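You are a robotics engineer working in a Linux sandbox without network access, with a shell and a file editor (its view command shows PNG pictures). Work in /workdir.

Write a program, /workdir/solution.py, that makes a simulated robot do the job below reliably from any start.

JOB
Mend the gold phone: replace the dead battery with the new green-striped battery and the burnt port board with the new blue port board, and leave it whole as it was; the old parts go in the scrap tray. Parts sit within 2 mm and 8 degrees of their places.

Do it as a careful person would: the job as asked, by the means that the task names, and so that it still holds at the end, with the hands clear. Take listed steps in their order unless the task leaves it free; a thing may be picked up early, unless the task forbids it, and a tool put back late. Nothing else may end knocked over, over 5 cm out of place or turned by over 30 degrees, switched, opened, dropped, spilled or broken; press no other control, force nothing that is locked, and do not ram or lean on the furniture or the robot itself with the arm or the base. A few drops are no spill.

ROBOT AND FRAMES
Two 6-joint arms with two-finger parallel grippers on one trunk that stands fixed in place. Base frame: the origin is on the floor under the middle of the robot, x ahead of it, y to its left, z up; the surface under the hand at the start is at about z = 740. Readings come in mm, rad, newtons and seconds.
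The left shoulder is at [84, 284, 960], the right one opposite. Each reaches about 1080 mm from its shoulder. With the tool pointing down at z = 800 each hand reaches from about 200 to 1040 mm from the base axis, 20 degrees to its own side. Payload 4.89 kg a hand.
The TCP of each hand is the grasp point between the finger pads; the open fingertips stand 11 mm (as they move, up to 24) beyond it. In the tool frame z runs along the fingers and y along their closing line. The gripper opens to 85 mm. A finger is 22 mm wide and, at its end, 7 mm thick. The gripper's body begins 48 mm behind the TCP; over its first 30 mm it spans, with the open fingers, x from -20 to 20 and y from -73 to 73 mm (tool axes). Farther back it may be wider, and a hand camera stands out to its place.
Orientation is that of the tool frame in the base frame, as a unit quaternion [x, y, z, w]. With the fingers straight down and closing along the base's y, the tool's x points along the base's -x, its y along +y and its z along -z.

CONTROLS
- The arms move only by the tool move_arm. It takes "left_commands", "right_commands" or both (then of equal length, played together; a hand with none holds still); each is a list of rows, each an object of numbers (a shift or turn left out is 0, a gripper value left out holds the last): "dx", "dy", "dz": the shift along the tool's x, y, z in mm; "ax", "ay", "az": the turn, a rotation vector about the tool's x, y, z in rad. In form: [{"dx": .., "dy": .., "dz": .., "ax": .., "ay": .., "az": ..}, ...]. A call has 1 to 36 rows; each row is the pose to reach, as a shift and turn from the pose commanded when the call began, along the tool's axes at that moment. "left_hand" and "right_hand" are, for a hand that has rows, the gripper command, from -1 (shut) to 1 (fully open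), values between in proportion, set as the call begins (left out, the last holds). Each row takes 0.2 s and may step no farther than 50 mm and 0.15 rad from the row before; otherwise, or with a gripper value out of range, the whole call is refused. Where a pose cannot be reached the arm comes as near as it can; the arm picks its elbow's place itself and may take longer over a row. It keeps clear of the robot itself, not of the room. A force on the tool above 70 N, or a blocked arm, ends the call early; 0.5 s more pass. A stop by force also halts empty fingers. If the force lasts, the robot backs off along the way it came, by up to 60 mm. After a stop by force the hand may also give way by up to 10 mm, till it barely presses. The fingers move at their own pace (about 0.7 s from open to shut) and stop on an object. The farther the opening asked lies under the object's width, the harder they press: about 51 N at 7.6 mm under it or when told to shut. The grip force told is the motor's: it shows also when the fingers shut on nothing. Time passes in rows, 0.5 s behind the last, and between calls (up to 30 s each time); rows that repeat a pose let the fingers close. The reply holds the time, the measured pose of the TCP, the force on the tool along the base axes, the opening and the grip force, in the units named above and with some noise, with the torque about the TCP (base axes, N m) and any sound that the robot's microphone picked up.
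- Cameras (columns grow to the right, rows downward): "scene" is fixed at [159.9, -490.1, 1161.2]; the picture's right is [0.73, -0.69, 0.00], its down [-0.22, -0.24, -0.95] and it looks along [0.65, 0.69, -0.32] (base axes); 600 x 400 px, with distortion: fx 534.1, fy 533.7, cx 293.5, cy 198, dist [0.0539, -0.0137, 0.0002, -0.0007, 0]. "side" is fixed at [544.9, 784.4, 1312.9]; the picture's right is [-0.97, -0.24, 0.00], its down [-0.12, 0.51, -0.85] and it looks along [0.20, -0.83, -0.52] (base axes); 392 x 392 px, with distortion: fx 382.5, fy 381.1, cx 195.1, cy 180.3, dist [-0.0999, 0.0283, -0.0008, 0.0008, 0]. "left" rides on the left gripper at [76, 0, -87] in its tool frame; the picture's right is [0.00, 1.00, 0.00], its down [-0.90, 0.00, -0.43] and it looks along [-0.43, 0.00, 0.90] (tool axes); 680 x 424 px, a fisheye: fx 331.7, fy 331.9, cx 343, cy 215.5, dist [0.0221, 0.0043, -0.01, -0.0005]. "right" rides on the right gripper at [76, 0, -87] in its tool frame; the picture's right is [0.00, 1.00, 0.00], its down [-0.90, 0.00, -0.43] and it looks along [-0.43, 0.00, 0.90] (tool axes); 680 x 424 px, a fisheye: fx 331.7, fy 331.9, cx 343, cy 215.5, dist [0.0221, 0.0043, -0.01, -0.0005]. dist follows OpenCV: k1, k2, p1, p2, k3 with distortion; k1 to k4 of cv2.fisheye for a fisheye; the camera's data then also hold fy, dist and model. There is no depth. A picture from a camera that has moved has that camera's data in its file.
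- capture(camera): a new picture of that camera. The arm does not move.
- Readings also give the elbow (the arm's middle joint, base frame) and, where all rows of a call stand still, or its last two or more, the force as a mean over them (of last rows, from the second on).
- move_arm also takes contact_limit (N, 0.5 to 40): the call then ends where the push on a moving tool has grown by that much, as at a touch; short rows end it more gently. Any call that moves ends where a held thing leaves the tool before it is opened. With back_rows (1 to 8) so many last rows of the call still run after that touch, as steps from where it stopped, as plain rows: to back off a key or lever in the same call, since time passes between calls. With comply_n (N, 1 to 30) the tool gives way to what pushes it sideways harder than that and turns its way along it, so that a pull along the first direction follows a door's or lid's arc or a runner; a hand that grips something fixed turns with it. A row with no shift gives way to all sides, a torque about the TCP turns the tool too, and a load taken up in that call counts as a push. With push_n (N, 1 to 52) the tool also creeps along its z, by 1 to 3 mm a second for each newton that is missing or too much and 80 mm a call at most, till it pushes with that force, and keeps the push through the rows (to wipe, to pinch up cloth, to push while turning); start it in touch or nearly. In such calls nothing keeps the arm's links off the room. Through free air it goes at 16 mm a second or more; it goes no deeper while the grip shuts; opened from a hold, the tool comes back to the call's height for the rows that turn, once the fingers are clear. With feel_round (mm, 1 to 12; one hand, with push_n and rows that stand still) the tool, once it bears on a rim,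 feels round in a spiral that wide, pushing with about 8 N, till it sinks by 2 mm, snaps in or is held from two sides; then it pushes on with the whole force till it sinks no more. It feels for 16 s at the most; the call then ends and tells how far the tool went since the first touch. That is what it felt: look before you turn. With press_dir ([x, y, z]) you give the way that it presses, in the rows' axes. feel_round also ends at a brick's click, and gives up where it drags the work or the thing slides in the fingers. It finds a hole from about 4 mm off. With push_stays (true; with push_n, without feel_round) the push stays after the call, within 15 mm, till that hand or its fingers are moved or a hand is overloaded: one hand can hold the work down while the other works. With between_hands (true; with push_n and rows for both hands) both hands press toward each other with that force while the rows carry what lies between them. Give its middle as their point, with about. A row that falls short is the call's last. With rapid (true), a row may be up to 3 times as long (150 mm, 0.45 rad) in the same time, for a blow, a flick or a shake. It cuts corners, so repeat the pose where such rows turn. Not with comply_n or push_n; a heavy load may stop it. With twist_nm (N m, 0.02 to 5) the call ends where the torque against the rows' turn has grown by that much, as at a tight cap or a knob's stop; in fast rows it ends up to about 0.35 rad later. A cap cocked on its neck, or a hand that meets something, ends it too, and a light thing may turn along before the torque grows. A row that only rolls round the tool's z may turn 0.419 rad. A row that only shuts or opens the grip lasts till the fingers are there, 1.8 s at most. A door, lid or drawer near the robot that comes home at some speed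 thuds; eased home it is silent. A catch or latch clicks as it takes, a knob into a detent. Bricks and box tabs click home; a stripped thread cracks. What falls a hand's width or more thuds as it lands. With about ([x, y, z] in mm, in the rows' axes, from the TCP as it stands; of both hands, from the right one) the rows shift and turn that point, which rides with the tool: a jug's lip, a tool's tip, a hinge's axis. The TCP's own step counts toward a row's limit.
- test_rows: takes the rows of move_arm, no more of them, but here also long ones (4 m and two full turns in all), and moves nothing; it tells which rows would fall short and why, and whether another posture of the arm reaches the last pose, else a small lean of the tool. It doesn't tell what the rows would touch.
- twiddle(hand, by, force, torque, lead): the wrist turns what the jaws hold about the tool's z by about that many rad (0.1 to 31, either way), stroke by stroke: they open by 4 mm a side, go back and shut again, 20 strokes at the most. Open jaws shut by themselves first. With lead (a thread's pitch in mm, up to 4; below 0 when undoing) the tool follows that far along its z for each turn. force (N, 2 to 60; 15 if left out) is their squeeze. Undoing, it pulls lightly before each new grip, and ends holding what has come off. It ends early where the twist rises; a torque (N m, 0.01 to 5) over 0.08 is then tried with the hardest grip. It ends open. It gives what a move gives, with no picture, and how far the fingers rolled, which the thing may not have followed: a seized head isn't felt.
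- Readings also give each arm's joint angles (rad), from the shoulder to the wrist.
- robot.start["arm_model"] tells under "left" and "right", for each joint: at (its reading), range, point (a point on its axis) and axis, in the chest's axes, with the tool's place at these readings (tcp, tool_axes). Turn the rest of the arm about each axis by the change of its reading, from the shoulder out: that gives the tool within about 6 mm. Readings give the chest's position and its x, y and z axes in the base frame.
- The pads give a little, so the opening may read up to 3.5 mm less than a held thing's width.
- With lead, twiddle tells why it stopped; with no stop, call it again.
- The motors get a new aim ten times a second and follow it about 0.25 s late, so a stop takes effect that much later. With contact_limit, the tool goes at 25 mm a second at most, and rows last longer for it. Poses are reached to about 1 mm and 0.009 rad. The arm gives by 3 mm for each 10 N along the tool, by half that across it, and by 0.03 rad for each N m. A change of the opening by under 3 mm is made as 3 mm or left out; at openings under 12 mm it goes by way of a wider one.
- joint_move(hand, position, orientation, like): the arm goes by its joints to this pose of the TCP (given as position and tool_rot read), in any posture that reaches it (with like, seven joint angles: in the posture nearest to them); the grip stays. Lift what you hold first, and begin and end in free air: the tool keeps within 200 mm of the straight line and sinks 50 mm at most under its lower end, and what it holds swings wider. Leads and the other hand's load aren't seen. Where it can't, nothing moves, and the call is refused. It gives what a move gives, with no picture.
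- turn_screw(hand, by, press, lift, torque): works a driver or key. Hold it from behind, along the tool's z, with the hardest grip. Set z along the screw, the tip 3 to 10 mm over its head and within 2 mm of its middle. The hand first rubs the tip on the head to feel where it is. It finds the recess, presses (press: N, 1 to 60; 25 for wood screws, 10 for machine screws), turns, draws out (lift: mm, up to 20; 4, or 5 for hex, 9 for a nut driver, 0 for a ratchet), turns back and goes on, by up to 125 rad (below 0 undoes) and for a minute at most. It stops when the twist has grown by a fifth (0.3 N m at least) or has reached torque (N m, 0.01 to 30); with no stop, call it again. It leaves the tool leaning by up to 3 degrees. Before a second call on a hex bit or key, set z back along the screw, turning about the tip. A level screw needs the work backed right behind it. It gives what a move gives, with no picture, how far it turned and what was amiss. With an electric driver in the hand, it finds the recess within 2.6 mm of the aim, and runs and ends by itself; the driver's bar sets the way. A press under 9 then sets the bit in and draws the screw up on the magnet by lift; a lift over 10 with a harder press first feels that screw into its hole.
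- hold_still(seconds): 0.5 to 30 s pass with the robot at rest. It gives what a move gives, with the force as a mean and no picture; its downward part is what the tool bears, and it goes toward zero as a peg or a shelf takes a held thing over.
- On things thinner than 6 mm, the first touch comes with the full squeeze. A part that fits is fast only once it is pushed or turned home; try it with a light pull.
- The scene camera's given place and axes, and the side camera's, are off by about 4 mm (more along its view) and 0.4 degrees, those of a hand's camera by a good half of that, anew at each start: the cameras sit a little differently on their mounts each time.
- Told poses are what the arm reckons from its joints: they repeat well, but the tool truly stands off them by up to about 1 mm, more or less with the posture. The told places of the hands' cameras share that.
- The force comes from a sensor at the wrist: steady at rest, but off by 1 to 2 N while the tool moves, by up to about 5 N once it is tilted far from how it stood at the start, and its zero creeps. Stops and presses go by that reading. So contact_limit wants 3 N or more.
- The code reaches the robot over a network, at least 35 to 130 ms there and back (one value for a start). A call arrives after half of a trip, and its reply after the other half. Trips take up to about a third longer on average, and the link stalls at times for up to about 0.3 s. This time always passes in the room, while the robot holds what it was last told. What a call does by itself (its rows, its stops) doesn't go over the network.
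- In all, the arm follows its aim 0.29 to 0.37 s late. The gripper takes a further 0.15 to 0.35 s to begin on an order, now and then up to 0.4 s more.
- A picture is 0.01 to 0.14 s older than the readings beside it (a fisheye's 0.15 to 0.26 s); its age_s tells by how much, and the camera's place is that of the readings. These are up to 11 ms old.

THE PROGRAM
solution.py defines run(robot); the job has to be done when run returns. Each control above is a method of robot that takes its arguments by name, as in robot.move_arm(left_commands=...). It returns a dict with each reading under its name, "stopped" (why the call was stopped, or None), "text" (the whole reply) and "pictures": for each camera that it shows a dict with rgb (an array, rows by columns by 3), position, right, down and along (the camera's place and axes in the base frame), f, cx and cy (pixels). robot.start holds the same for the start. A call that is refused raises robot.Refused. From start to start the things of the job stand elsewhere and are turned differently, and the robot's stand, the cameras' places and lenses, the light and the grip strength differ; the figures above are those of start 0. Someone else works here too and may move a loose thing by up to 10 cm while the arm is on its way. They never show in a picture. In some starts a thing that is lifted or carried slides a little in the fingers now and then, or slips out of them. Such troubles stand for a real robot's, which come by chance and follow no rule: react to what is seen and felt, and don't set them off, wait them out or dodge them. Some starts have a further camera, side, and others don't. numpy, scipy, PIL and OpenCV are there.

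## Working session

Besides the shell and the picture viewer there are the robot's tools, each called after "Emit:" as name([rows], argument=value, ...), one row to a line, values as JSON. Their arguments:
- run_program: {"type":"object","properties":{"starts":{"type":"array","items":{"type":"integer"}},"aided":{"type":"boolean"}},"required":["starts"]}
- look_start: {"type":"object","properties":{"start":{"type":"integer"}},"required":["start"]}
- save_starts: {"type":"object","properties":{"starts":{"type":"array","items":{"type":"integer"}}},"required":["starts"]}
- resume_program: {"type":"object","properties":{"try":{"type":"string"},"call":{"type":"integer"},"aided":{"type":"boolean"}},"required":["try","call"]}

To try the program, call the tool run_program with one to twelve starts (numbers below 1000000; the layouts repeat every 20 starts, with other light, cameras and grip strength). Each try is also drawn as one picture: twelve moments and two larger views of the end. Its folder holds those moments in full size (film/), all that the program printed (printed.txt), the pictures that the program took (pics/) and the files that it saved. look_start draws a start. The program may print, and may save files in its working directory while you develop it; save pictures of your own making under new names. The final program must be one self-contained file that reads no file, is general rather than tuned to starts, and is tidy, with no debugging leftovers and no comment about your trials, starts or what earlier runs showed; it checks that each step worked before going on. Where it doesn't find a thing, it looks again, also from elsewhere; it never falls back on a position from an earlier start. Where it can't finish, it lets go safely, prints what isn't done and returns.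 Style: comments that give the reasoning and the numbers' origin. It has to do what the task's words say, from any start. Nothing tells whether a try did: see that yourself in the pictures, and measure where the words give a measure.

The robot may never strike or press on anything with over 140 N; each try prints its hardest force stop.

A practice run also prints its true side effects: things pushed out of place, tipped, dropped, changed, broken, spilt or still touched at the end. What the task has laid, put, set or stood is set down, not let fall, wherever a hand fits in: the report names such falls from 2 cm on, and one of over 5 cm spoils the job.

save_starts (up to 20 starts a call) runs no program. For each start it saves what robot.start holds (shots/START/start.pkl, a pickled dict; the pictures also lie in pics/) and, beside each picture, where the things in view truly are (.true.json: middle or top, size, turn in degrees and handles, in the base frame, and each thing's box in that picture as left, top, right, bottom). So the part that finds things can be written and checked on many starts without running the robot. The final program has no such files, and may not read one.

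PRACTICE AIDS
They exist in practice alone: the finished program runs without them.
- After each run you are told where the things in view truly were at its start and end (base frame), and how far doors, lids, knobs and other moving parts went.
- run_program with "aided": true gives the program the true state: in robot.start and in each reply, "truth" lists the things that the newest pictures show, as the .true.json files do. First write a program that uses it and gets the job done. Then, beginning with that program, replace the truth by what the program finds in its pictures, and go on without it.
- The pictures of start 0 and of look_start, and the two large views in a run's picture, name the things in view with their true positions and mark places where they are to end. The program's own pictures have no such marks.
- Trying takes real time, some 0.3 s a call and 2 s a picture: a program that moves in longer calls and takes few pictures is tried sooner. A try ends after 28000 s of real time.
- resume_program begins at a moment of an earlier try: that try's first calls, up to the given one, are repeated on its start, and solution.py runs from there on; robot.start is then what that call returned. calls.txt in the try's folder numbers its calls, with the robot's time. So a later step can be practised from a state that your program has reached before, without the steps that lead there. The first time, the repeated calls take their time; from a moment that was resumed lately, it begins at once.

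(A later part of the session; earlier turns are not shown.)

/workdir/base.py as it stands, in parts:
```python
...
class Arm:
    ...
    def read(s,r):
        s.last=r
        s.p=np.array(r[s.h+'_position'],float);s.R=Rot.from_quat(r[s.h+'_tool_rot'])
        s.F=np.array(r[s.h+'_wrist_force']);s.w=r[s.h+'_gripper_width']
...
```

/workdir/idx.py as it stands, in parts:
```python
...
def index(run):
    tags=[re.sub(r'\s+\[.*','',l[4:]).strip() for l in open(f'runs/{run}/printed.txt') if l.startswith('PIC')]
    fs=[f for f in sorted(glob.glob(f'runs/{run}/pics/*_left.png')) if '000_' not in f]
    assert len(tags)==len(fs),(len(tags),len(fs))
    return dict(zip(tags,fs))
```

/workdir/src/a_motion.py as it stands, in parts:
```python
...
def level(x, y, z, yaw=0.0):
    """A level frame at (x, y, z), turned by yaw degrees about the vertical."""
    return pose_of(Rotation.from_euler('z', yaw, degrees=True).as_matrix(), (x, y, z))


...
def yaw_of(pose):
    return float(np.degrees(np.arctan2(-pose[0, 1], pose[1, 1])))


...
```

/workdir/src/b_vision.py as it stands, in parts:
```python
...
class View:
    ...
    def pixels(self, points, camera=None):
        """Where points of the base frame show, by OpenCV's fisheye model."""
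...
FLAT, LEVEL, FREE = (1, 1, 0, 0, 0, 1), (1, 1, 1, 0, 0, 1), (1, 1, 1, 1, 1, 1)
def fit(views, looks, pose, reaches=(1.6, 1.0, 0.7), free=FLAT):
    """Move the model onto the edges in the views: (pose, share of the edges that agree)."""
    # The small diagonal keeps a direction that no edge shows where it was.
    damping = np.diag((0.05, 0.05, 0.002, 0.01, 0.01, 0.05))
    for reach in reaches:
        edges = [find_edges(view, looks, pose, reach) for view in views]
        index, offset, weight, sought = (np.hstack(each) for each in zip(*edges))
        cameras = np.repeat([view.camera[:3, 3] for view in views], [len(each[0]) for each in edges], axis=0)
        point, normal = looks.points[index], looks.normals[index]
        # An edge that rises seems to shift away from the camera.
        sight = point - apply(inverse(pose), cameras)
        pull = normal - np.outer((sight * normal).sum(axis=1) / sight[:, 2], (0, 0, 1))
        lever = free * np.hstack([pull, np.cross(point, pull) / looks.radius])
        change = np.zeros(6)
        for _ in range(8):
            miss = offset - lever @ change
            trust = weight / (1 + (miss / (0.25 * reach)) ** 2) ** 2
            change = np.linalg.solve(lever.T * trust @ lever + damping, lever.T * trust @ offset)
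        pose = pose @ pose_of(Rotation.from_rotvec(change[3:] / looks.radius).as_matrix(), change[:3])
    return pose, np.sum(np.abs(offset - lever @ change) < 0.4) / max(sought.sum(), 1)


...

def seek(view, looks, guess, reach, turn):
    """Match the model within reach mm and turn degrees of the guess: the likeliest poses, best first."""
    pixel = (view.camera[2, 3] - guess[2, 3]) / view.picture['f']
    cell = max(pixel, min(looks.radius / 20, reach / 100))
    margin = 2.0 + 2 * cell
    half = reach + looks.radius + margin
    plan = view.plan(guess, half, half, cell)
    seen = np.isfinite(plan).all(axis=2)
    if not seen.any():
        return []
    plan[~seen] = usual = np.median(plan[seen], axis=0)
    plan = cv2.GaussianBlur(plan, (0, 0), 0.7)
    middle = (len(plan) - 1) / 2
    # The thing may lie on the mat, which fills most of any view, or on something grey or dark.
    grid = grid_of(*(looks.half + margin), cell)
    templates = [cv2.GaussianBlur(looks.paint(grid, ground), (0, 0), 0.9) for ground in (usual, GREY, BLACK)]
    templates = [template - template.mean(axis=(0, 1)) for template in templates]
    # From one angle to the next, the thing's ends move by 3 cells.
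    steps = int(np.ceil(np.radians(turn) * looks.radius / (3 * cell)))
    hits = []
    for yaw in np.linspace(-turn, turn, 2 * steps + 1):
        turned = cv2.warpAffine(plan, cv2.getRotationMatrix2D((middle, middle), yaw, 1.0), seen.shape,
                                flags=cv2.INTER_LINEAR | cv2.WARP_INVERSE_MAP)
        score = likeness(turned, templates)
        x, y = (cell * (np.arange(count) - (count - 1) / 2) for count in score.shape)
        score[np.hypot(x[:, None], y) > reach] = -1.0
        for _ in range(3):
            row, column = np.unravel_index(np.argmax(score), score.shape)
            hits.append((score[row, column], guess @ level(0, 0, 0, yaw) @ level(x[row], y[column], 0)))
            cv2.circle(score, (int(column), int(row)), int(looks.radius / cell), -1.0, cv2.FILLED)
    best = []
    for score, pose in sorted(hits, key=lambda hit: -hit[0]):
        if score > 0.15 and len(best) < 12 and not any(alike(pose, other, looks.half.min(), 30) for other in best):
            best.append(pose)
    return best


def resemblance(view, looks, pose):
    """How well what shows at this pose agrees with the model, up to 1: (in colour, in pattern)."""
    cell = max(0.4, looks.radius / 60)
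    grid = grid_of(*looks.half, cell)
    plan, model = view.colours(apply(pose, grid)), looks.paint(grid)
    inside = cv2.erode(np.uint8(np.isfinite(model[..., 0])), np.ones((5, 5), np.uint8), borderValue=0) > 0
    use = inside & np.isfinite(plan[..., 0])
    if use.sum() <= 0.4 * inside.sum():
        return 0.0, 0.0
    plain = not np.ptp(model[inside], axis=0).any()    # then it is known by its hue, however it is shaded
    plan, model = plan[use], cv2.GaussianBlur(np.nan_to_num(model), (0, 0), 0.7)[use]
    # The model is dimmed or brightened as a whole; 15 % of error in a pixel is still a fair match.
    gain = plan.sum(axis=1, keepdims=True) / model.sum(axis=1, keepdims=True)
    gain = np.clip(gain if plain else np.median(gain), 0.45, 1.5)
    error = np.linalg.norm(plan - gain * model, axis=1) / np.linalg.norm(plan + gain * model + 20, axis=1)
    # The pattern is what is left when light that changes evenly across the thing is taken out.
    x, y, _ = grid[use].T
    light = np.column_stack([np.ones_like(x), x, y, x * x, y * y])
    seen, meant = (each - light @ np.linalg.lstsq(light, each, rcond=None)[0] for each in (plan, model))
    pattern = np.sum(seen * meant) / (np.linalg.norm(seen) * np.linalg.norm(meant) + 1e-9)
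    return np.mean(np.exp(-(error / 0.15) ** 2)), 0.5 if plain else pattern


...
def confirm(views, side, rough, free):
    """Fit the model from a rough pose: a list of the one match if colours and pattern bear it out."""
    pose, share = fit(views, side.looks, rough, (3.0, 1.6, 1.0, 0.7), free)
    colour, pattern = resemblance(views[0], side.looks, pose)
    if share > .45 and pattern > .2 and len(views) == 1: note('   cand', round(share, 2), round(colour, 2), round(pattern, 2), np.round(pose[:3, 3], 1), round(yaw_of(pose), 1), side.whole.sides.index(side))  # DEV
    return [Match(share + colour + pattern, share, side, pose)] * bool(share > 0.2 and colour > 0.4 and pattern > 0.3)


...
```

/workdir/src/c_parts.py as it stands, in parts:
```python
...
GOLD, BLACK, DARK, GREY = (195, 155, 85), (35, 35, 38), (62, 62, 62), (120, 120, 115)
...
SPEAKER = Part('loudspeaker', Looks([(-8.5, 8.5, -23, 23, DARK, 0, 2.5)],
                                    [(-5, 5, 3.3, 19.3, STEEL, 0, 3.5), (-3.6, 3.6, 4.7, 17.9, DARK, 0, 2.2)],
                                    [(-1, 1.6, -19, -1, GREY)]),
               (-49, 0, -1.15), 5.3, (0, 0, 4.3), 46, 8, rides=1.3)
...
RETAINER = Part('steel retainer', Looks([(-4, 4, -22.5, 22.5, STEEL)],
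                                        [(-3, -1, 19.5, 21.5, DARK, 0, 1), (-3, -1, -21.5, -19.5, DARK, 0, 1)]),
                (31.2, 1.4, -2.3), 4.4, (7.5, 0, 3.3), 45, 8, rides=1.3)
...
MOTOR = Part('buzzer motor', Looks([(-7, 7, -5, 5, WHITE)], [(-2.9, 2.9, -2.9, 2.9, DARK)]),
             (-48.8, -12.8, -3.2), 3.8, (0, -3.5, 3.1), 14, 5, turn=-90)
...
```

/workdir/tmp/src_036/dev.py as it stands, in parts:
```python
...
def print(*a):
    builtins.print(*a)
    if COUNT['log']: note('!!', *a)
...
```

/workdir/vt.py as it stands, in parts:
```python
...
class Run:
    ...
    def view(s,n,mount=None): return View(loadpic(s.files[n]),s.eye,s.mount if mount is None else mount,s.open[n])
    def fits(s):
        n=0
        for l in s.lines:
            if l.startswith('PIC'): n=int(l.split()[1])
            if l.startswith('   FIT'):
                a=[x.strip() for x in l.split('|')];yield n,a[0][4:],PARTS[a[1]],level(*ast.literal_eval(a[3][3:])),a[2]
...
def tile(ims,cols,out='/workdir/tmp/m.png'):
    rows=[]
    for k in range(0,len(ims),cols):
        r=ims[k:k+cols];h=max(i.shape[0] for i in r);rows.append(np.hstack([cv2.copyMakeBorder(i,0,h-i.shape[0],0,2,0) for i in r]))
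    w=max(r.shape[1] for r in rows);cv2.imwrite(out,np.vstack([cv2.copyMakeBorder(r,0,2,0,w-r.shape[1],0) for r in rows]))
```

```bash
cd /workdir && cat vt.py drops.py ed.py src/chaos.py ver.py; ls runs | tail -40
```

```text
import sys;sys.path.insert(0,'/workdir')
import json,os,glob,re,ast
for f in ('a_motion','dev','b_vision','c_parts'): exec(open(f'/workdir/src/{f}.py').read())
PARTS={p.name:p for p in list(globals().values()) if isinstance(p,Part)}
def loadpic(png):
    d=json.load(open(png[:-4]+'.json')); d={k:(np.array(v) if isinstance(v,list) else v) for k,v in d.items()}
    d['rgb']=cv2.imread(png)[:,:,::-1].copy(); return d
class Run:
    def __init__(s,name):
        s.name=name;f=f'/workdir/runs/{name}/log.txt';s.lines=open(f if os.path.exists(f) else f.replace('log.txt','printed.txt')).read().splitlines()
        fs=sorted(glob.glob(f'/workdir/runs/{name}/pics/*_left.png'),key=lambda f:int(os.path.basename(f).split('_')[0]))
        s.files=[f for f in fs if '/000_' not in f]   # index 0 is the eye capture
        s.open={int(l.split()[1]):float(l.split()[2]) for l in s.lines if l.startswith('PIC')}
        fs=fs[:len(fs)-sum(l.startswith('TRUTH') for l in s.lines)];s.files=([None]+fs)[-len(s.open)-1:]
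        st=[l for l in s.lines if l.startswith('STATE')]
        if st: s.mount,s.phone,s.eye=(np.array(a) for a in ast.literal_eval(st[-1][6:].replace(']] [[',']],[[')))
    def view(s,n,mount=None): return View(loadpic(s.files[n]),s.eye,s.mount if mount is None else mount,s.open[n])
    def fits(s):
        n=0
        for l in s.lines:
            if l.startswith('PIC'): n=int(l.split()[1])
            if l.startswith('   FIT'):
                a=[x.strip() for x in l.split('|')];yield n,a[0][4:],PARTS[a[1]],level(*ast.literal_eval(a[3][3:])),a[2]
def show(view,frame,hx,hy,cell,looks=None,pose=None,grid=True,reach=.7,gamma=1):
    im=np.clip(np.nan_to_num(view.plan(frame,hx,hy,cell)),0,255);im=(255*(im/255)**gamma).astype(np.uint8)[::-1,::-1,::-1].copy()
    H,W=im.shape[:2]
    def px(x,y): return (int(round((W-1)/2-y/cell)),int(round((H-1)/2-x/cell)))
    if grid:
        for g in range(-int(hx//5)*5,int(hx)+1,5):
            u,v=px(g,hy);cv2.line(im,(0,v),(6,v),(0,255,255),1);cv2.putText(im,str(g),(8,v+4),0,.35,(0,255,255),1)
        for g in range(-int(hy//5)*5,int(hy)+1,5):
            u,v=px(hx,g);cv2.line(im,(u,0),(u,6),(0,255,255),1)
            if g%10==0: cv2.putText(im,str(g),(u-8,18),0,.35,(0,255,255),1)
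    if looks is not None:
        idx,off,w,n=find_edges(view,looks,pose,reach);o=dict(zip(idx,off))
        P=apply(pose,looks.points);C=view.camera[:3,3]
        P=apply(inverse(frame),P);C=apply(inverse(frame),C);P=C+(P-C)*(C[2]/(C[2]-P[:,2]))[:,None]
        for i,p in enumerate(P):
            cv2.circle(im,px(p[0],p[1]),1,(255,0,255) if i not in o else (0,255,0) if abs(o[i])<.4 else (0,0,255),-1)
    return im
def tile(ims,cols,out='/workdir/tmp/m.png'):
    rows=[]
    for k in range(0,len(ims),cols):
        r=ims[k:k+cols];h=max(i.shape[0] for i in r);rows.append(np.hstack([cv2.copyMakeBorder(i,0,h-i.shape[0],0,2,0) for i in r]))
    w=max(r.shape[1] for r in rows);cv2.imwrite(out,np.vstack([cv2.copyMakeBorder(r,0,2,0,w-r.shape[1],0) for r in rows]))
from vt import *
def crop(r,n,at,side=None,pose=None,half=62,z=3.4):
    v=r.view(n);c=v.pixels(np.array([at]))[0];im=cv2.imread(r.files[n])
    M=np.float32([[z,0,z*(half-c[0])],[0,z,z*(half-c[1])]]);o=cv2.warpAffine(im,M,(int(2*half*z),)*2,flags=cv2.INTER_CUBIC)
    o=(255*(o/255.)**.75).astype(np.uint8)
    if side is not None:
        for p in v.pixels(apply(pose,side.looks.points)): cv2.circle(o,tuple(int(round(x)) for x in M@(*p,1)),1,(0,255,0),-1)
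    return o
def events(r):
    n=0;ev=[]
    for i,l in enumerate(r.lines):
        if l.startswith('PIC'): n=int(l.split()[1])
        if l.startswith('DROP') or 'slipped out' in l: ev.append(dict(n=n+1,l=l,poses=[],i=i))
        if l.startswith('POSE') and ev:
            a=l[5:].split('|');ev[-1]['poses'].append((n,PARTS[a[0].strip()].sides[int(a[1])],np.array(eval(a[2]))))
    return ev
if __name__=='__main__':
  ims=[]
  for d in sorted(glob.glob(f'runs/{sys.argv[1]}_start*')):
    r=Run(os.path.basename(d));ev=events(r)
    if any('Giving up' in l for l in r.lines) and ev:
        e=ev[-1];print(d,e['l'],e['n'],[(n,s.whole.sides.index(s),np.round(p[:3,3]).tolist(),round(tilt_of(p))) for n,s,p in e['poses'][:3]])
        if e['poses']:
            n,s,p=e['poses'][0];row=[crop(r,k,p[:3,3],s if k!=n-2 else None,p,half=62 if s.looks.radius<45 else 150,z=2.2 if s.looks.radius<45 else .91) for k in (n-2,n-1,n)]
        else: row=[cv2.resize(cv2.imread(r.files[k])[12:412,140:540],(272,272)) for k in range(e['n'],e['n']+3)]
        cv2.putText(row[0],d[14:],(4,14),0,.5,(0,255,255),2);ims+=row
  tile(ims,6)
A,B,C,D='/workdir/src/a_motion.py','/workdir/src/b_vision.py','/workdir/src/c_parts.py','/workdir/src/d_job.py'
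def sub(f,a,b):
    s=open(f).read(); assert s.count(a)==1,(f,s.count(a),a); open(f,'w').write(s.replace(a,b))


# ---- practice only: drop the held part at a random point of a carry
import zlib
_move = Repair.move
_persist = Repair.persist
CH = dict(rng=None, left=0)
def _chaos_move(self, *goals, **how):
    if CH['rng'] is None:
        CH['rng'] = np.random.default_rng(zlib.crc32(self.robot.start['pictures']['scene']['rgb'].tobytes()) + SEED)
    rng = CH['rng']
    if self.part and how.get('step') == 48 and len(goals) > 6 and CH['left'] > 0 and rng.random() < P_DROP:
        CH['left'] -= 1
        k = int(rng.integers(1, len(goals) - 3))
        _move(self, *goals[:k], step=48)
        name = self.part.name
        self.arm.move(*goals[k:k + 3], step=48, opening=min(85, self.part.width + 6))
        note('DROP', name, k, len(goals), np.round(self.arm.pose[:3, 3], 1))
        raise Mishap(f'(test) the {self.part_with().name} dropped')
    return _move(self, *goals, **how)
def _chaos_persist(self, step, part):
    CH['left'] = 1
    try:
        return _persist(self, step, part)
    except Trouble:
        note('TRUTH', part.name, [(t) for t in self.robot.capture(camera='left').get('truth', []) if part.name.split()[-1] in str(t)][:3])
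        raise
Repair.move, Repair.persist = _chaos_move, _chaos_persist
P_DROP, SEED = 0.6, 0
from vt import *
ims=[]
names=sorted((os.path.basename(d) for d in glob.glob(f'runs/{sys.argv[1]}_start*')),key=lambda s:int(s.split('start')[1]))
for name in names:
    r=Run(name);last={}
    for n,tag,p,pose,a in r.fits():
        if tag.strip()=='placed': last[p.name]=n
    col=[]
    for k in ('steel retainer','loudspeaker'):
        if k in last: col.append(show(r.view(last[k]),shifted(r.phone,dz=-3),68,34,.42,grid=False))
    if col:
        im=np.vstack(col);cv2.putText(im,name[9:],(4,14),0,.5,(0,255,255),2);ims.append(im)
    pr=[l.split() for l in r.lines if l.startswith('   proud')]
    fin={}
    for l in r.lines:
        m=re.match(r'   proud (.*?) (-?\d+\.\d+) (.*)',l)
        if m: fin[m[1].split()[-1]]=(m[2]+('s' if 'snap' in m[3] else ''))
    print(name,fin)
tile(ims,12)
030_start12
030_start13
030_start14
030_start15
030_start16
030_start17
031_start12
032_start0
032_start14
032_start18
032_start19
032_start2
032_start3
032_start6
032_start7
033_start0
034_start0
035_start0
036_start20
036_start21
036_start22
036_start23
036_start24
036_start25
036_start26
036_start27
036_start28
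036_start3
037_start10
037_start11
037_start12
037_start13
037_start15
037_start9
038_start10
038_start11
038_start12
038_start13
038_start15
038_start9
```

```bash
cd /workdir && for d in runs/038_start*; do echo == $d; grep -E '^(DROP|!!|TRUTH|=====)' $d/log.txt | cut -c1-260 | tail -14; done
```

```text
== runs/038_start10
===== survey gold back shell
===== take_off gold back shell
DROP gold back shell 1 10 [674.1 180.5 796.3]
!! (test) the gold back shell dropped; trying again
===== take_off loudspeaker
DROP loudspeaker 2 7 [590.2 117.1 799. ]
!! (test) the loudspeaker dropped; trying again
TRUTH loudspeaker [{'name': 'loudspeaker unit', 'centre': [645.0, 122.0, 750.0], 'size': [46.0, 17.0, 6.0], 'yaw': -159.0, 'tilt': 21, 'foot_top_z': [739.0, 762.0]}]
!! Giving up: the loudspeaker is nowhere to be seen. Not done: take off the loudspeaker, take off the board guard, take off the steel retainer, take off the ribbon bridge, scrap the dead battery, take off the buzzer motor, scrap the burnt port board, fit the b
== runs/038_start11
!! (test) the buzzer motor dropped; trying again
!! something keeps the fingers from the buzzer motor; trying again
!! something keeps the fingers from the buzzer motor; trying again
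!! something keeps the fingers from the buzzer motor; trying again
!! something keeps the fingers from the buzzer motor; trying again
!! something keeps the fingers from the buzzer motor; trying again
!! something keeps the fingers from the buzzer motor; trying again
!! something keeps the fingers from the buzzer motor; trying again
!! something keeps the fingers from the buzzer motor; trying again
!! something keeps the fingers from the buzzer motor; trying again
!! something keeps the fingers from the buzzer motor; trying again
!! something keeps the fingers from the buzzer motor; trying again
TRUTH buzzer motor [{'name': 'steel buzzer motor', 'centre': [656.0, 310.0, 742.0], 'size': [10.0, 14.0, 4.0], 'yaw': -80.0, 'tilt': 0, 'foot_top_z': [740.0, 744.0]}]
!! Giving up: the buzzer motor keeps giving trouble. Not done: take off the buzzer motor, scrap the burnt port board, fit the blue port board, fit the buzzer motor, fit the green-striped battery, fit the ribbon bridge, fit the steel retainer, fit the board gua
== runs/038_start12
!! (test) the steel retainer dropped; trying again
!! something keeps the fingers from the steel retainer; trying again
!! something keeps the fingers from the steel retainer; trying again
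!! something keeps the fingers from the steel retainer; trying again
!! something keeps the fingers from the steel retainer; trying again
!! something keeps the fingers from the steel retainer; trying again
!! something keeps the fingers from the steel retainer; trying again
!! something keeps the fingers from the steel retainer; trying again
!! something keeps the fingers from the steel retainer; trying again
!! something keeps the fingers from the steel retainer; trying again
!! something keeps the fingers from the steel retainer; trying again
!! something keeps the fingers from the steel retainer; trying again
TRUTH steel retainer [{'name': 'steel retainer', 'centre': [616.0, 257.0, 742.0], 'size': [45.0, 8.0, 5.0], 'yaw': -60.0, 'tilt': 180, 'foot_top_z': [740.0, 745.0]}]
!! Giving up: the steel retainer keeps giving trouble. Not done: fit the steel retainer, fit the board guard, fit the loudspeaker, fit the gold back shell, check on the dead battery, check on the burnt port board
== runs/038_start13
!! (test) the steel retainer dropped; trying again
!! something keeps the fingers from the steel retainer; trying again
!! the steel retainer is not where it was a moment ago; trying again
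!! something keeps the fingers from the steel retainer; trying again
!! something keeps the fingers from the steel retainer; trying again
!! the fingers missed the steel retainer; trying again
!! the fingers missed the steel retainer; trying again
!! something keeps the fingers from the steel retainer; trying again
!! the fingers missed the steel retainer; trying again
!! the steel retainer is not where it was a moment ago; trying again
!! the fingers missed the steel retainer; trying again
!! the fingers missed the steel retainer; trying again
TRUTH steel retainer [{'name': 'steel retainer', 'centre': [686.0, 239.0, 748.0], 'size': [45.0, 8.0, 5.0], 'yaw': -90.0, 'tilt': 21, 'foot_top_z': [740.0, 756.0]}]
!! Giving up: the steel retainer keeps giving trouble. Not done: take off the steel retainer, take off the ribbon bridge, scrap the dead battery, take off the buzzer motor, scrap the burnt port board, fit the blue port board, fit the buzzer motor, fit the gree
== runs/038_start15
===== survey gold back shell
===== take_off gold back shell
DROP gold back shell 5 10 [541.7 254.9 797.5]
!! (test) the gold back shell dropped; trying again
===== take_off loudspeaker
DROP loudspeaker 2 7 [577.5 147.7 799.3]
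!! (test) the loudspeaker dropped; trying again
TRUTH loudspeaker [{'name': 'loudspeaker unit', 'centre': [658.0, 157.0, 761.0], 'size': [46.0, 17.0, 6.0], 'yaw': -79.0, 'tilt': 153, 'foot_top_z': [748.0, 775.0]}]
!! Giving up: the loudspeaker is nowhere to be seen. Not done: take off the loudspeaker, take off the board guard, take off the steel retainer, take off the ribbon bridge, scrap the dead battery, take off the buzzer motor, scrap the burnt port board, fit the b
== runs/038_start9
!! (test) the steel retainer dropped; trying again
!! something keeps the fingers from the steel retainer; trying again
!! something keeps the fingers from the steel retainer; trying again
!! something keeps the fingers from the steel retainer; trying again
!! the fingers missed the steel retainer; trying again
!! the fingers missed the steel retainer; trying again
!! something keeps the fingers from the steel retainer; trying again
!! something keeps the fingers from the steel retainer; trying again
!! the fingers missed the steel retainer; trying again
!! the fingers missed the steel retainer; trying again
!! the fingers missed the steel retainer; trying again
!! the fingers missed the steel retainer; trying again
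TRUTH steel retainer [{'name': 'steel retainer', 'centre': [703.0, 241.0, 752.0], 'size': [45.0, 8.0, 5.0], 'yaw': 144.0, 'tilt': 180, 'foot_top_z': [750.0, 755.0]}]
!! Giving up: the steel retainer keeps giving trouble. Not done: take off the steel retainer, take off the ribbon bridge, scrap the dead battery, take off the buzzer motor, scrap the burnt port board, fit the blue port board, fit the buzzer motor, fit the gree
```

```bash
cd /workdir && diff tmp/src_036/d_job.py src/d_job.py | grep '^<' | cut -c1-170 | head -120
```

```text
<     def look_closely(self, part, guess):
<         """(The side up, its pose) if the part is at the guess or within the 10 cm that it may have been moved."""
<         for _ in range(3):
<             view = self.look_down(*guess[:2, 3], 340 if part is TRAY else 165, yaw_of(guess) + part.turn)
<             matches = [(score, side, pose) for side in part.sides
<                        for score, pose in candidates(view, side.looks, guess, 10, 20, side.least_share)]
<             if matches:
<                 return max(matches, key=lambda match: match[0])[1:]
<             # It may lie on the mat, on a rest or on the jig; a match bears about 6 mm of error in height.
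<             guess = next((pose for side in part.sides for raised in (0, 12, 24) for _, pose in candidates(
<                 view, side.looks, at_height(guess, self.bench + side.thickness + raised), 120, 180, side.least_share)), None)
<             if guess is None:
<                 break
<         return None
<         """Where the part may be: where it was last, then wherever the lookouts show its like."""
<             # From this far a pixel is a millimetre, too coarse to ask much of the edges.
<             for _, guess in candidates(view, part.looks, middle, 280, 180, least_share=0.2)[:3]:
<                 if guess[0, 3] < FARTHEST + 130:
<                     yield guess
<     def find(self, part):
<             found = self.look_closely(part, guess)
<             if found:
<                 self.places[part] = found[1]
<                 if found[0] is not part: note('   SIDE', part.sides.index(found[0]), np.round(found[1][:3, 3], 1), round(yaw_of(found[1])))  # DEV
<                 return found
<             for _, pose in candidates(view, shell.looks, rough, 12, 6, least_share=0.35)[:1]:
<                 poses.append(pose)
<         """Find the part and feel how high it lies: the side up, and its pose, good enough to grip it."""
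<             return side, at_height(pose, self.bench + side.thickness)
<         top = self.feel(side, pose @ level(side.firm, 0, 0))[2, 3]
<         # A touch may make a loose part skid, so it is looked at once more.
<         side_after, after = self.find(part)
<         if side_after is not side or apart(after, pose) > 12 or top < self.bench + side.thickness - 1.5:
<             raise Mishap(f'the {part.name} has moved')
<         return side, at_height(after, top)
<         """Grip the part, note how it sits in the hand and lift it."""
<         past_stop = abs(wrap(yaw_of(pose) + part.turn - 150)) < 35
<             seen, share = fit(self.look(), part.looks, pose)
<         cramped = part is MOTOR and apart(pose, self.phone @ part.seat) < 2.5
<         squared = at_height(view.tool @ inverse(grip), pose[2, 3])
<         pose = squared @ level(*(part.along[:2] * (inverse(squared) @ pose)[:2, 3]), 0)
<         seen, share = fit(view, part.looks, pose, free=part.along)
<         log_fit('gripped', part, pose, seen, share)  # DEV
<         self.part, self.held = part, inverse(view.tool) @ seen
<         seen, share = fit(view, part.looks, expected, free=part.along)
<         for attempt in range(6):
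<         self.set_down(at_height(tray, self.bench + 4) @ level(-5, 46 if part is OLD_BOARD else -14, 0, -part.turn))
<         self.take(part)
<         if self.part is not part:
<             raise Mishap(f'the {part.name} was not lying face up')
```

```bash
cd /workdir && for s in 10 15 13 9 12; do d=runs/038_start$s; echo == $d; n=$(grep -n '^DROP' $d/log.txt | tail -1 | cut -d: -f1); tail -n +$n $d/log.txt | grep -vE '^   cand' | cut -c1-150 | head -16; done
```

```text
== runs/038_start10
DROP loudspeaker 2 7 [590.2 117.1 799. ]
!! (test) the loudspeaker dropped; trying again
PIC 32 85.2 [601.6 296.8 932.4] 230.2
find loudspeaker
PIC 33 85.2 [632.  116.8 797.4] 233.4
PIC 34 85.2 [632.3 117.8 862. ] 236.3
PIC 35 85.2 [712.7 151.6 797.5] 247.0
   SIDE 1 [716.8 109.  783.6] 90
find loudspeaker
PIC 36 85.2 [716.8 150.4 797.6] 249.8
PIC 37 85.2 [772.4 195.5 797.1] 252.8
PIC 38 85.2 [662.1 194.2 797.2] 255.3
   tilted 2.15 0.69 1 [717.6 111.8 768.5] [-26.6  26.5  87.3] tilt 33.9
   tilted 2.08 0.62 1 [725.4 105.3 750.5] [ 19.7 -20.9  88.8] tilt 25.8
   tilted 2.08 0.62 1 [727.4 104.8 751.4] [ 24.9 -25.2  87.8] tilt 32.0
POSE loudspeaker | 1 | [[-0.0032768806582975383, -0.9999930642819016, -0.001770152887265598, 717.5767243310933], [0.8304247251464617, -0.0037074133674
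== runs/038_start15
DROP loudspeaker 2 7 [577.5 147.7 799.3]
!! (test) the loudspeaker dropped; trying again
PIC 31 85.2 [599.8 296.4 932.9] 218.9
find loudspeaker
PIC 32 85.2 [618.7 147.8 797.4] 222.1
PIC 33 85.2 [619.3 147.6 862.3] 224.9
PIC 34 85.2 [691.6 152.  797.1] 235.8
PIC 35 85.2 [756.9 194.8 797.2] 238.8
PIC 36 85.2 [646.9 196.2 797.5] 241.3
   tilted 1.85 0.49 1 [681.6 105.5 747.8] [ 6.6 -7.4 90.3] tilt 9.0
   tilted 1.84 0.46 1 [689.  105.1 749.5] [ 15.2 -18.2  89.8] tilt 21.4
   tilted 1.84 0.46 1 [690.4 105.3 748.9] [ 12.1 -14.8  90. ] tilt 17.2
POSE loudspeaker | 1 | [[-0.009180090995131578, -0.9999233550522476, -0.008307222783637188, 681.5617237955646], [0.9878245498636091, -0.00777816013333
PIC 37 85.2 [690.5  69.4 797.1] 250.4
PIC 38 85.2 [636.   22.  797.3] 253.2
PIC 39 85.2 [746.3  21.2 797.3] 255.7
== runs/038_start13
DROP steel retainer 5 12 [646.  300.1 800.2]
!! (test) the steel retainer dropped; trying again
PIC 40 84.8 [599.5 296.5 932.2] 331.0
find steel retainer
PIC 41 84.8 [680.6 299.7 796.9] 333.9
PIC 42 84.8 [731.9 243.5 797.2] 337.4
PIC 43 84.8 [731.6 353.6 797.7] 340.0
   tilted 1.97 0.86 2 [646.2 295.6 745.6] [-0.8 23.9 -0.2] tilt 23.9
   tilted 1.97 0.86 2 [646.2 297.7 745.6] [-0.8 24.1 -0.2] tilt 24.1
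   tilted 1.97 0.86 2 [646.2 298.1 745.5] [-0.8 23.1 -0.1] tilt 23.1
POSE steel retainer | 2 | [[0.9141091034733154, 0.0006878695745824547, 0.40546772224513694, 646.2455447607995], [-0.006478142876301019, 0.999895698252
   SIDE 2 [646.2 295.6 745.6] 0
find steel retainer
PIC 44 84.8 [687.9 295.4 797.5] 344.0
PIC 45 84.8 [733.4 230.4 797.3] 347.2
PIC 46 84.8 [733.3 341.3 797.2] 349.9
== runs/038_start9
DROP steel retainer 6 11 [610.6 333.6 799.5]
!! (test) the steel retainer dropped; trying again
PIC 49 84.9 [600.2 294.7 931.9] 376.1
find steel retainer
PIC 50 84.9 [644.9 333.9 797.2] 379.0
PIC 51 84.9 [644.2 333.7 862.2] 382.1
PIC 52 84.9 [690.4 419.9 797.8] 388.4
PIC 53 84.9 [734.5 362.  796.6] 391.5
PIC 54 84.9 [751.9 470.9 797.6] 394.2
   tilted 2.06 0.62 2 [659.4 434.5 751.5] [ 0.1 21.4 -0. ] tilt 21.4
   tilted 2.03 0.6 2 [660.2 430.  750.3] [ -0.1 -25.5  -0.1] tilt 25.5
   tilted 2.01 0.58 2 [660.1 429.6 750.4] [ -0.6 -24.9  -0. ] tilt 24.9
POSE steel retainer | 2 | [[0.9310420465187377, 0.000725262893289457, 0.3649111968793713, 659.4334632405746], [0.0001856105275926606, 0.99999695433769
   SIDE 2 [648.5 437.2 746.6] 0
find steel retainer
PIC 55 84.9 [690.  436.9 797.1] 398.2
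== runs/038_start12
DROP steel retainer 4 12 [702.5 217.2 799.3]
!! (test) the steel retainer dropped; trying again
find steel retainer
PIC 169 84.8 [736.9 217.4 797.7] 1181.8
PIC 170 84.8 [784.5 171.7 797.1] 1185.0
PIC 171 84.8 [784.8 282.  797.6] 1187.6
   tilted 1.65 0.31 2 [699.2 228.  781. ] [ 0.4 14.5  2.1] tilt 14.5
   tilted 1.63 0.29 2 [698.7 226.1 782.2] [-1.5 25.1 -0. ] tilt 25.2
   tilted 1.62 0.28 2 [697.  226.3 787.4] [ 8.2  8.2 -2.2] tilt 11.6
POSE steel retainer | 2 | [[0.9675108426984368, -0.03602155196113382, 0.25025030880155186, 699.1982740617061], [0.0379886058551641, 0.9992735695894278
PIC 172 84.8 [737.1 217.3 861.8] 1190.7
PIC 173 84.8 [652.8 276.6 797.1] 1200.6
   SIDE 1 [616.3 255.7 743.8] 31
PIC 174 84.8 [600.5 296.  932.2] 1204.1
find steel retainer
PIC 175 84.8 [651.6 277.  797.2] 1207.1
```

```bash
cd /workdir && cat > tmp/w.py <<'E'
from vt import *
cases=[('038_start10',34,(645,122,750)),('038_start15',33,(658,157,761)),('038_start9',51,(703,241,752)),('038_start13',41,(686,239,748))]
ims=[]
for name,n,at in cases:
    r=Run(name);v=r.view(n);im=cv2.imread(r.files[n]);c=v.pixels(np.array([at],float))[0]
    cv2.circle(im,(int(c[0]),int(c[1])),45,(0,255,255),1);ims.append(im)
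tile(ims,2)
E
PYTHONPATH=.:$PYTHONPATH python tmp/w.py
```

```text
(no output)
```

View /workdir/tmp/m.png

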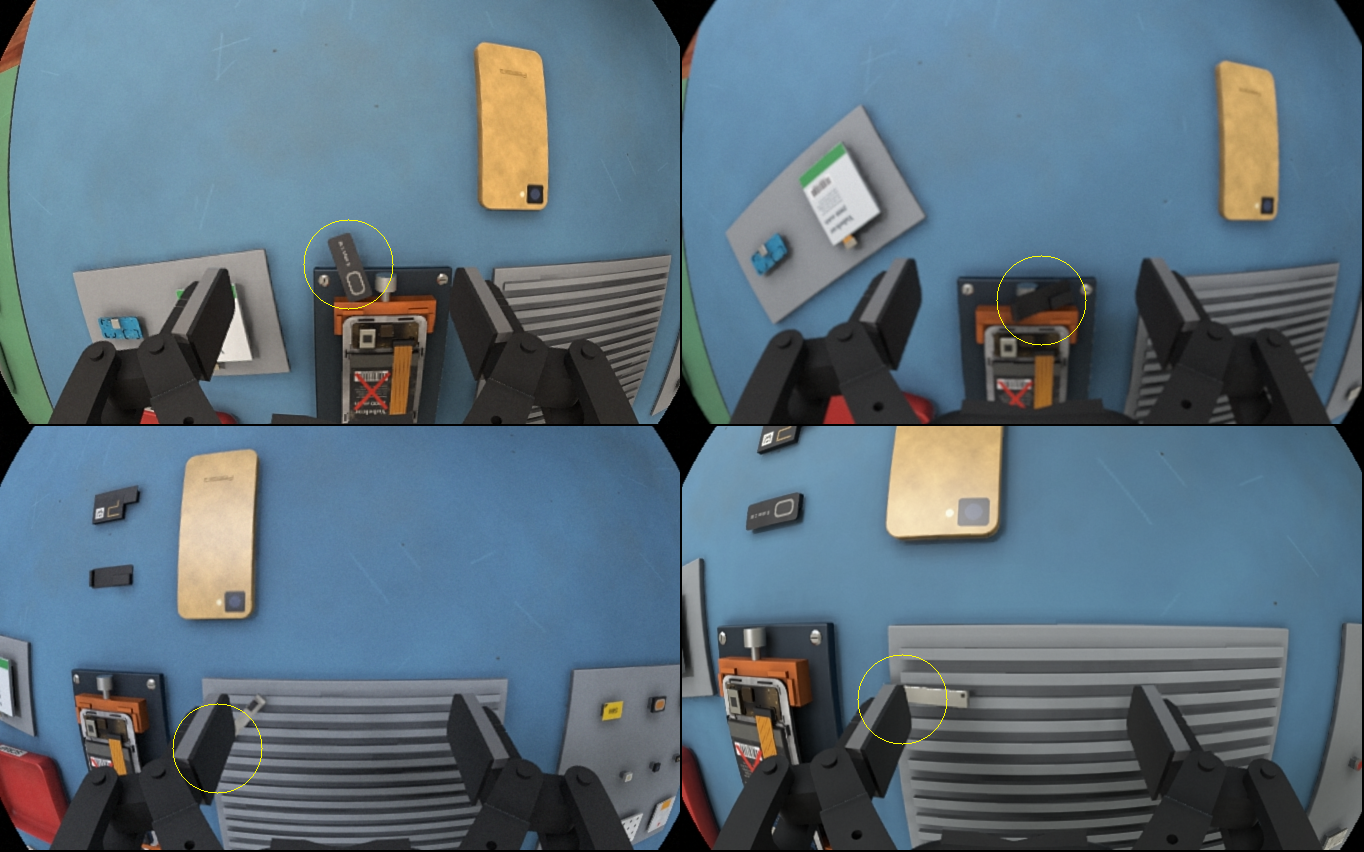

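```bash
cd /workdir && cat > tmp/w2.py <<'E'
from vt import *
import vt,time
src=open('src/b_vision.py').read()
i=src.index('def seek(');j=src.index('def resemblance(')
base=src[i:j]
def variant(s):
    exec(s,vt.__dict__);return vt.seek
cases=[('038_start10',34,(645,122,750),SPEAKER,(632.3,117.8)),('038_start15',33,(658,157,761),SPEAKER.sides[1],(619,147)),('038_start13',41,(686,239,748),RETAINER,(660,290))]
V={'base':base,'more':base.replace('range(3)','range(8)').replace('len(best) < 12','len(best) < 60')}
for k,s in V.items():
    f=variant(s)
    for name,n,at,side,c in cases:
        r=Run(name);v=r.view(n);out=[]
        for raised in (0,12,24):
            t=time.time();hits=f(v,side.looks,level(*c,740+side.thickness+raised),120,180)
            d=[np.linalg.norm(v.pixels(h[None,:3,3])[0]-v.pixels(np.array([at],float))[0]) for h in hits]
            out.append([(i,round(yaw_of(hits[i]))) for i,x in enumerate(d) if x<12])
        print(k,name,out,round(time.time()-t,2))
E
PYTHONPATH=.:$PYTHONPATH python tmp/w2.py
```

```text
base 038_start10 [[], [], []] 0.81
base 038_start15 [[], [], []] 0.78
base 038_start13 [[], [], []] 0.97
more 038_start10 [[(40, 123), (46, -57), (51, 155)], [(48, 155), (54, 123)], [(56, 155)]] 0.79
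more 038_start15 [[(12, -147), (13, 33)], [(16, -155), (17, 25)], [(12, -155), (13, 25)]] 0.79
more 038_start13 [[], [], []] 1.01
```

```bash
cd /workdir && cat > tmp/w3.py <<'E'
from vt import *
import vt,time
src=open('src/b_vision.py').read()
i=src.index('def seek(');j=src.index('def resemblance(')
base=src[i:j]
def variant(s):
    exec(s,vt.__dict__);return vt.seek
cases=[('038_start10',34,(645,122,750),SPEAKER,(632.3,117.8)),('038_start15',33,(658,157,761),SPEAKER.sides[1],(619,147)),('038_start13',41,(686,239,748),RETAINER,(660,290))]
more=base.replace('range(3)','range(8)').replace('len(best) < 12','len(best) < 60')
V={'more':more,'inner':more.replace('looks.half + margin), cell','looks.half - 1.5), cell').replace('(usual, GREY, BLACK)','(looks.patches[0].colour,)'),
'thin':more.replace('looks.half + margin), cell','looks.half + cell), cell')}
for k,s in V.items():
    f=variant(s)
    for name,n,at,side,c in cases:
        r=Run(name);v=r.view(n);out=[]
        for raised in (0,12,24):
            t=time.time();hits=f(v,side.looks,level(*c,740+side.thickness+raised),120,180)
            d=[np.linalg.norm(v.pixels(h[None,:3,3])[0]-v.pixels(np.array([at],float))[0]) for h in hits]
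            out.append([(i,round(yaw_of(hits[i])),[round(m.score,2) for m in confirm([v],side,hits[i],LEVEL)]) for i,x in enumerate(d) if x<12])
        print(k,name,out,round(time.time()-t,2))
E
PYTHONPATH=.:$PYTHONPATH python tmp/w3.py 2>&1 | grep -v '   cand'
```

```text
<string>:195: RuntimeWarning: divide by zero encountered in divide
<string>:195: RuntimeWarning: invalid value encountered in divide
more 038_start10 [[(40, 123, []), (46, -57, []), (51, 155, [])], [(48, 155, []), (54, 123, [])], [(56, 155, [])]] 0.84
more 038_start15 [[(12, -147, [np.float64(1.72)]), (13, 33, [np.float64(1.72)])], [(16, -155, [np.float64(1.69)]), (17, 25, [np.float64(1.69)])], [(12, -155, [np.float64(1.72)]), (13, 25, [np.float64(1.72)])]] 0.79
more 038_start13 [[], [], []] 1.01
inner 038_start10 [[(0, -74, [np.float64(2.55)])], [(0, -74, [np.float64(2.55)])], [(0, -74, [np.float64(2.56)])]] 0.38
inner 038_start15 [[], [], []] 0.36
inner 038_start13 [[], [], []] 0.67
thin 038_start10 [[(0, -74, [np.float64(2.55)]), (59, 123, [])], [(27, -74, [np.float64(2.55)]), (53, 131, [])], [(46, 131, [])]] 0.81
thin 038_start15 [[(18, 25, [np.float64(1.71)]), (19, -155, [np.float64(1.71)]), (28, -139, []), (29, 41, [])], [(22, 25, [np.float64(1.69)]), (23, -155, [np.float64(1.69)])], [(20, 33, []), (21, -147, [])]] 0.81
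thin 038_start13 [[], [], []] 1.62
```

```bash
cd /workdir && d=runs/038_start11; n=$(grep -n '^DROP' $d/log.txt | tail -1 | cut -d: -f1); tail -n +$n $d/log.txt | grep -E '^(hold|felt|   lower|   FIT|PIC)' | cut -c1-150 | grep -v PIC | head -24; cat > tmp/w.py <<'E'
from vt import *
r=Run('038_start11')
n=[n for n,t,p,pose,a in r.fits() if p is MOTOR and 'hover' in t][-1]
tile([cv2.imread(r.files[n-3]),cv2.imread(r.files[n])],2)
E
PYTHONPATH=.:$PYTHONPATH python tmp/w.py
```

```text
hold (0, -3.5, 3.1) -90 tilt 0.0
felt buzzer motor [655.49 309.46 744.5 ] over table seat -24.3 over bench 3.8
   FIT hover | buzzer motor | [ 0.39 -0.1   0.  ] 0.13 1.0 | at [655.49, 309.46, 744.5, 10.26]
   lower [ 0.23 -0.05  7.04] [0.07 0.09 0.16] [0.6 0.3 0.5]
hold (0, 0, 3.1) 0 tilt 0.0
felt buzzer motor [655.4 309.5 744.5] over table seat -27.5 over bench 3.8
   FIT hover | buzzer motor | [0.21 0.16 0.  ] -0.69 1.0 | at [655.4, 309.5, 744.5, 10.17]
   lower [-0.33  0.06  7.1 ] [-0.12  0.1   0.16] [ 0.4 -0.1  0.2]
hold (0, 9, 3.1) -90 tilt 0.0
felt buzzer motor [655.69 309.43 744.5 ] over table seat -27.5 over bench 3.8
   FIT hover | buzzer motor | [-0.01 -0.08  0.  ] -1.8 0.98 | at [655.69, 309.43, 744.5, 10.66]
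   lower [ 0.84 -0.2   4.84] [-0.09  0.07  0.05] [ 0.   0.3 -0.4]
hold (-10, 0, 3.1) 0 tilt 0.0
felt buzzer motor [655.73 309.52 744.5 ] over table seat -27.5 over bench 3.8
   FIT hover | buzzer motor | [0.15 0.04 0.  ] 0.1 1.0 | at [655.73, 309.52, 744.5, 10.34]
   lower [-0.08 -0.43  7.2 ] [-0.09 -0.24  0.12] [0.5 0.3 0.5]
hold (10, 0, 3.1) 0 tilt 0.0
felt buzzer motor [655.56 309.35 744.5 ] over table seat -27.5 over bench 3.8
   FIT hover | buzzer motor | [-0.12  0.21  0.  ] -0.92 0.87 | at [655.56, 309.35, 744.5, 10.0]
   lower [ 0.07 -0.47  7.1 ] [ 0.11  0.12 -0.12] [0.4 0.  0.4]
hold (0, -9, 3.1) -90 tilt 0.0
felt buzzer motor [655.59 309.35 744.5 ] over table seat -27.5 over bench 3.8
   FIT hover | buzzer motor | [0.28 0.13 0.  ] -0.52 1.0 | at [655.59, 309.35, 744.5, 10.39]
   lower [ 0.27 -0.11  7.04] [-0.07 -0.09  0.11] [-0.5  0.   0.1]
```

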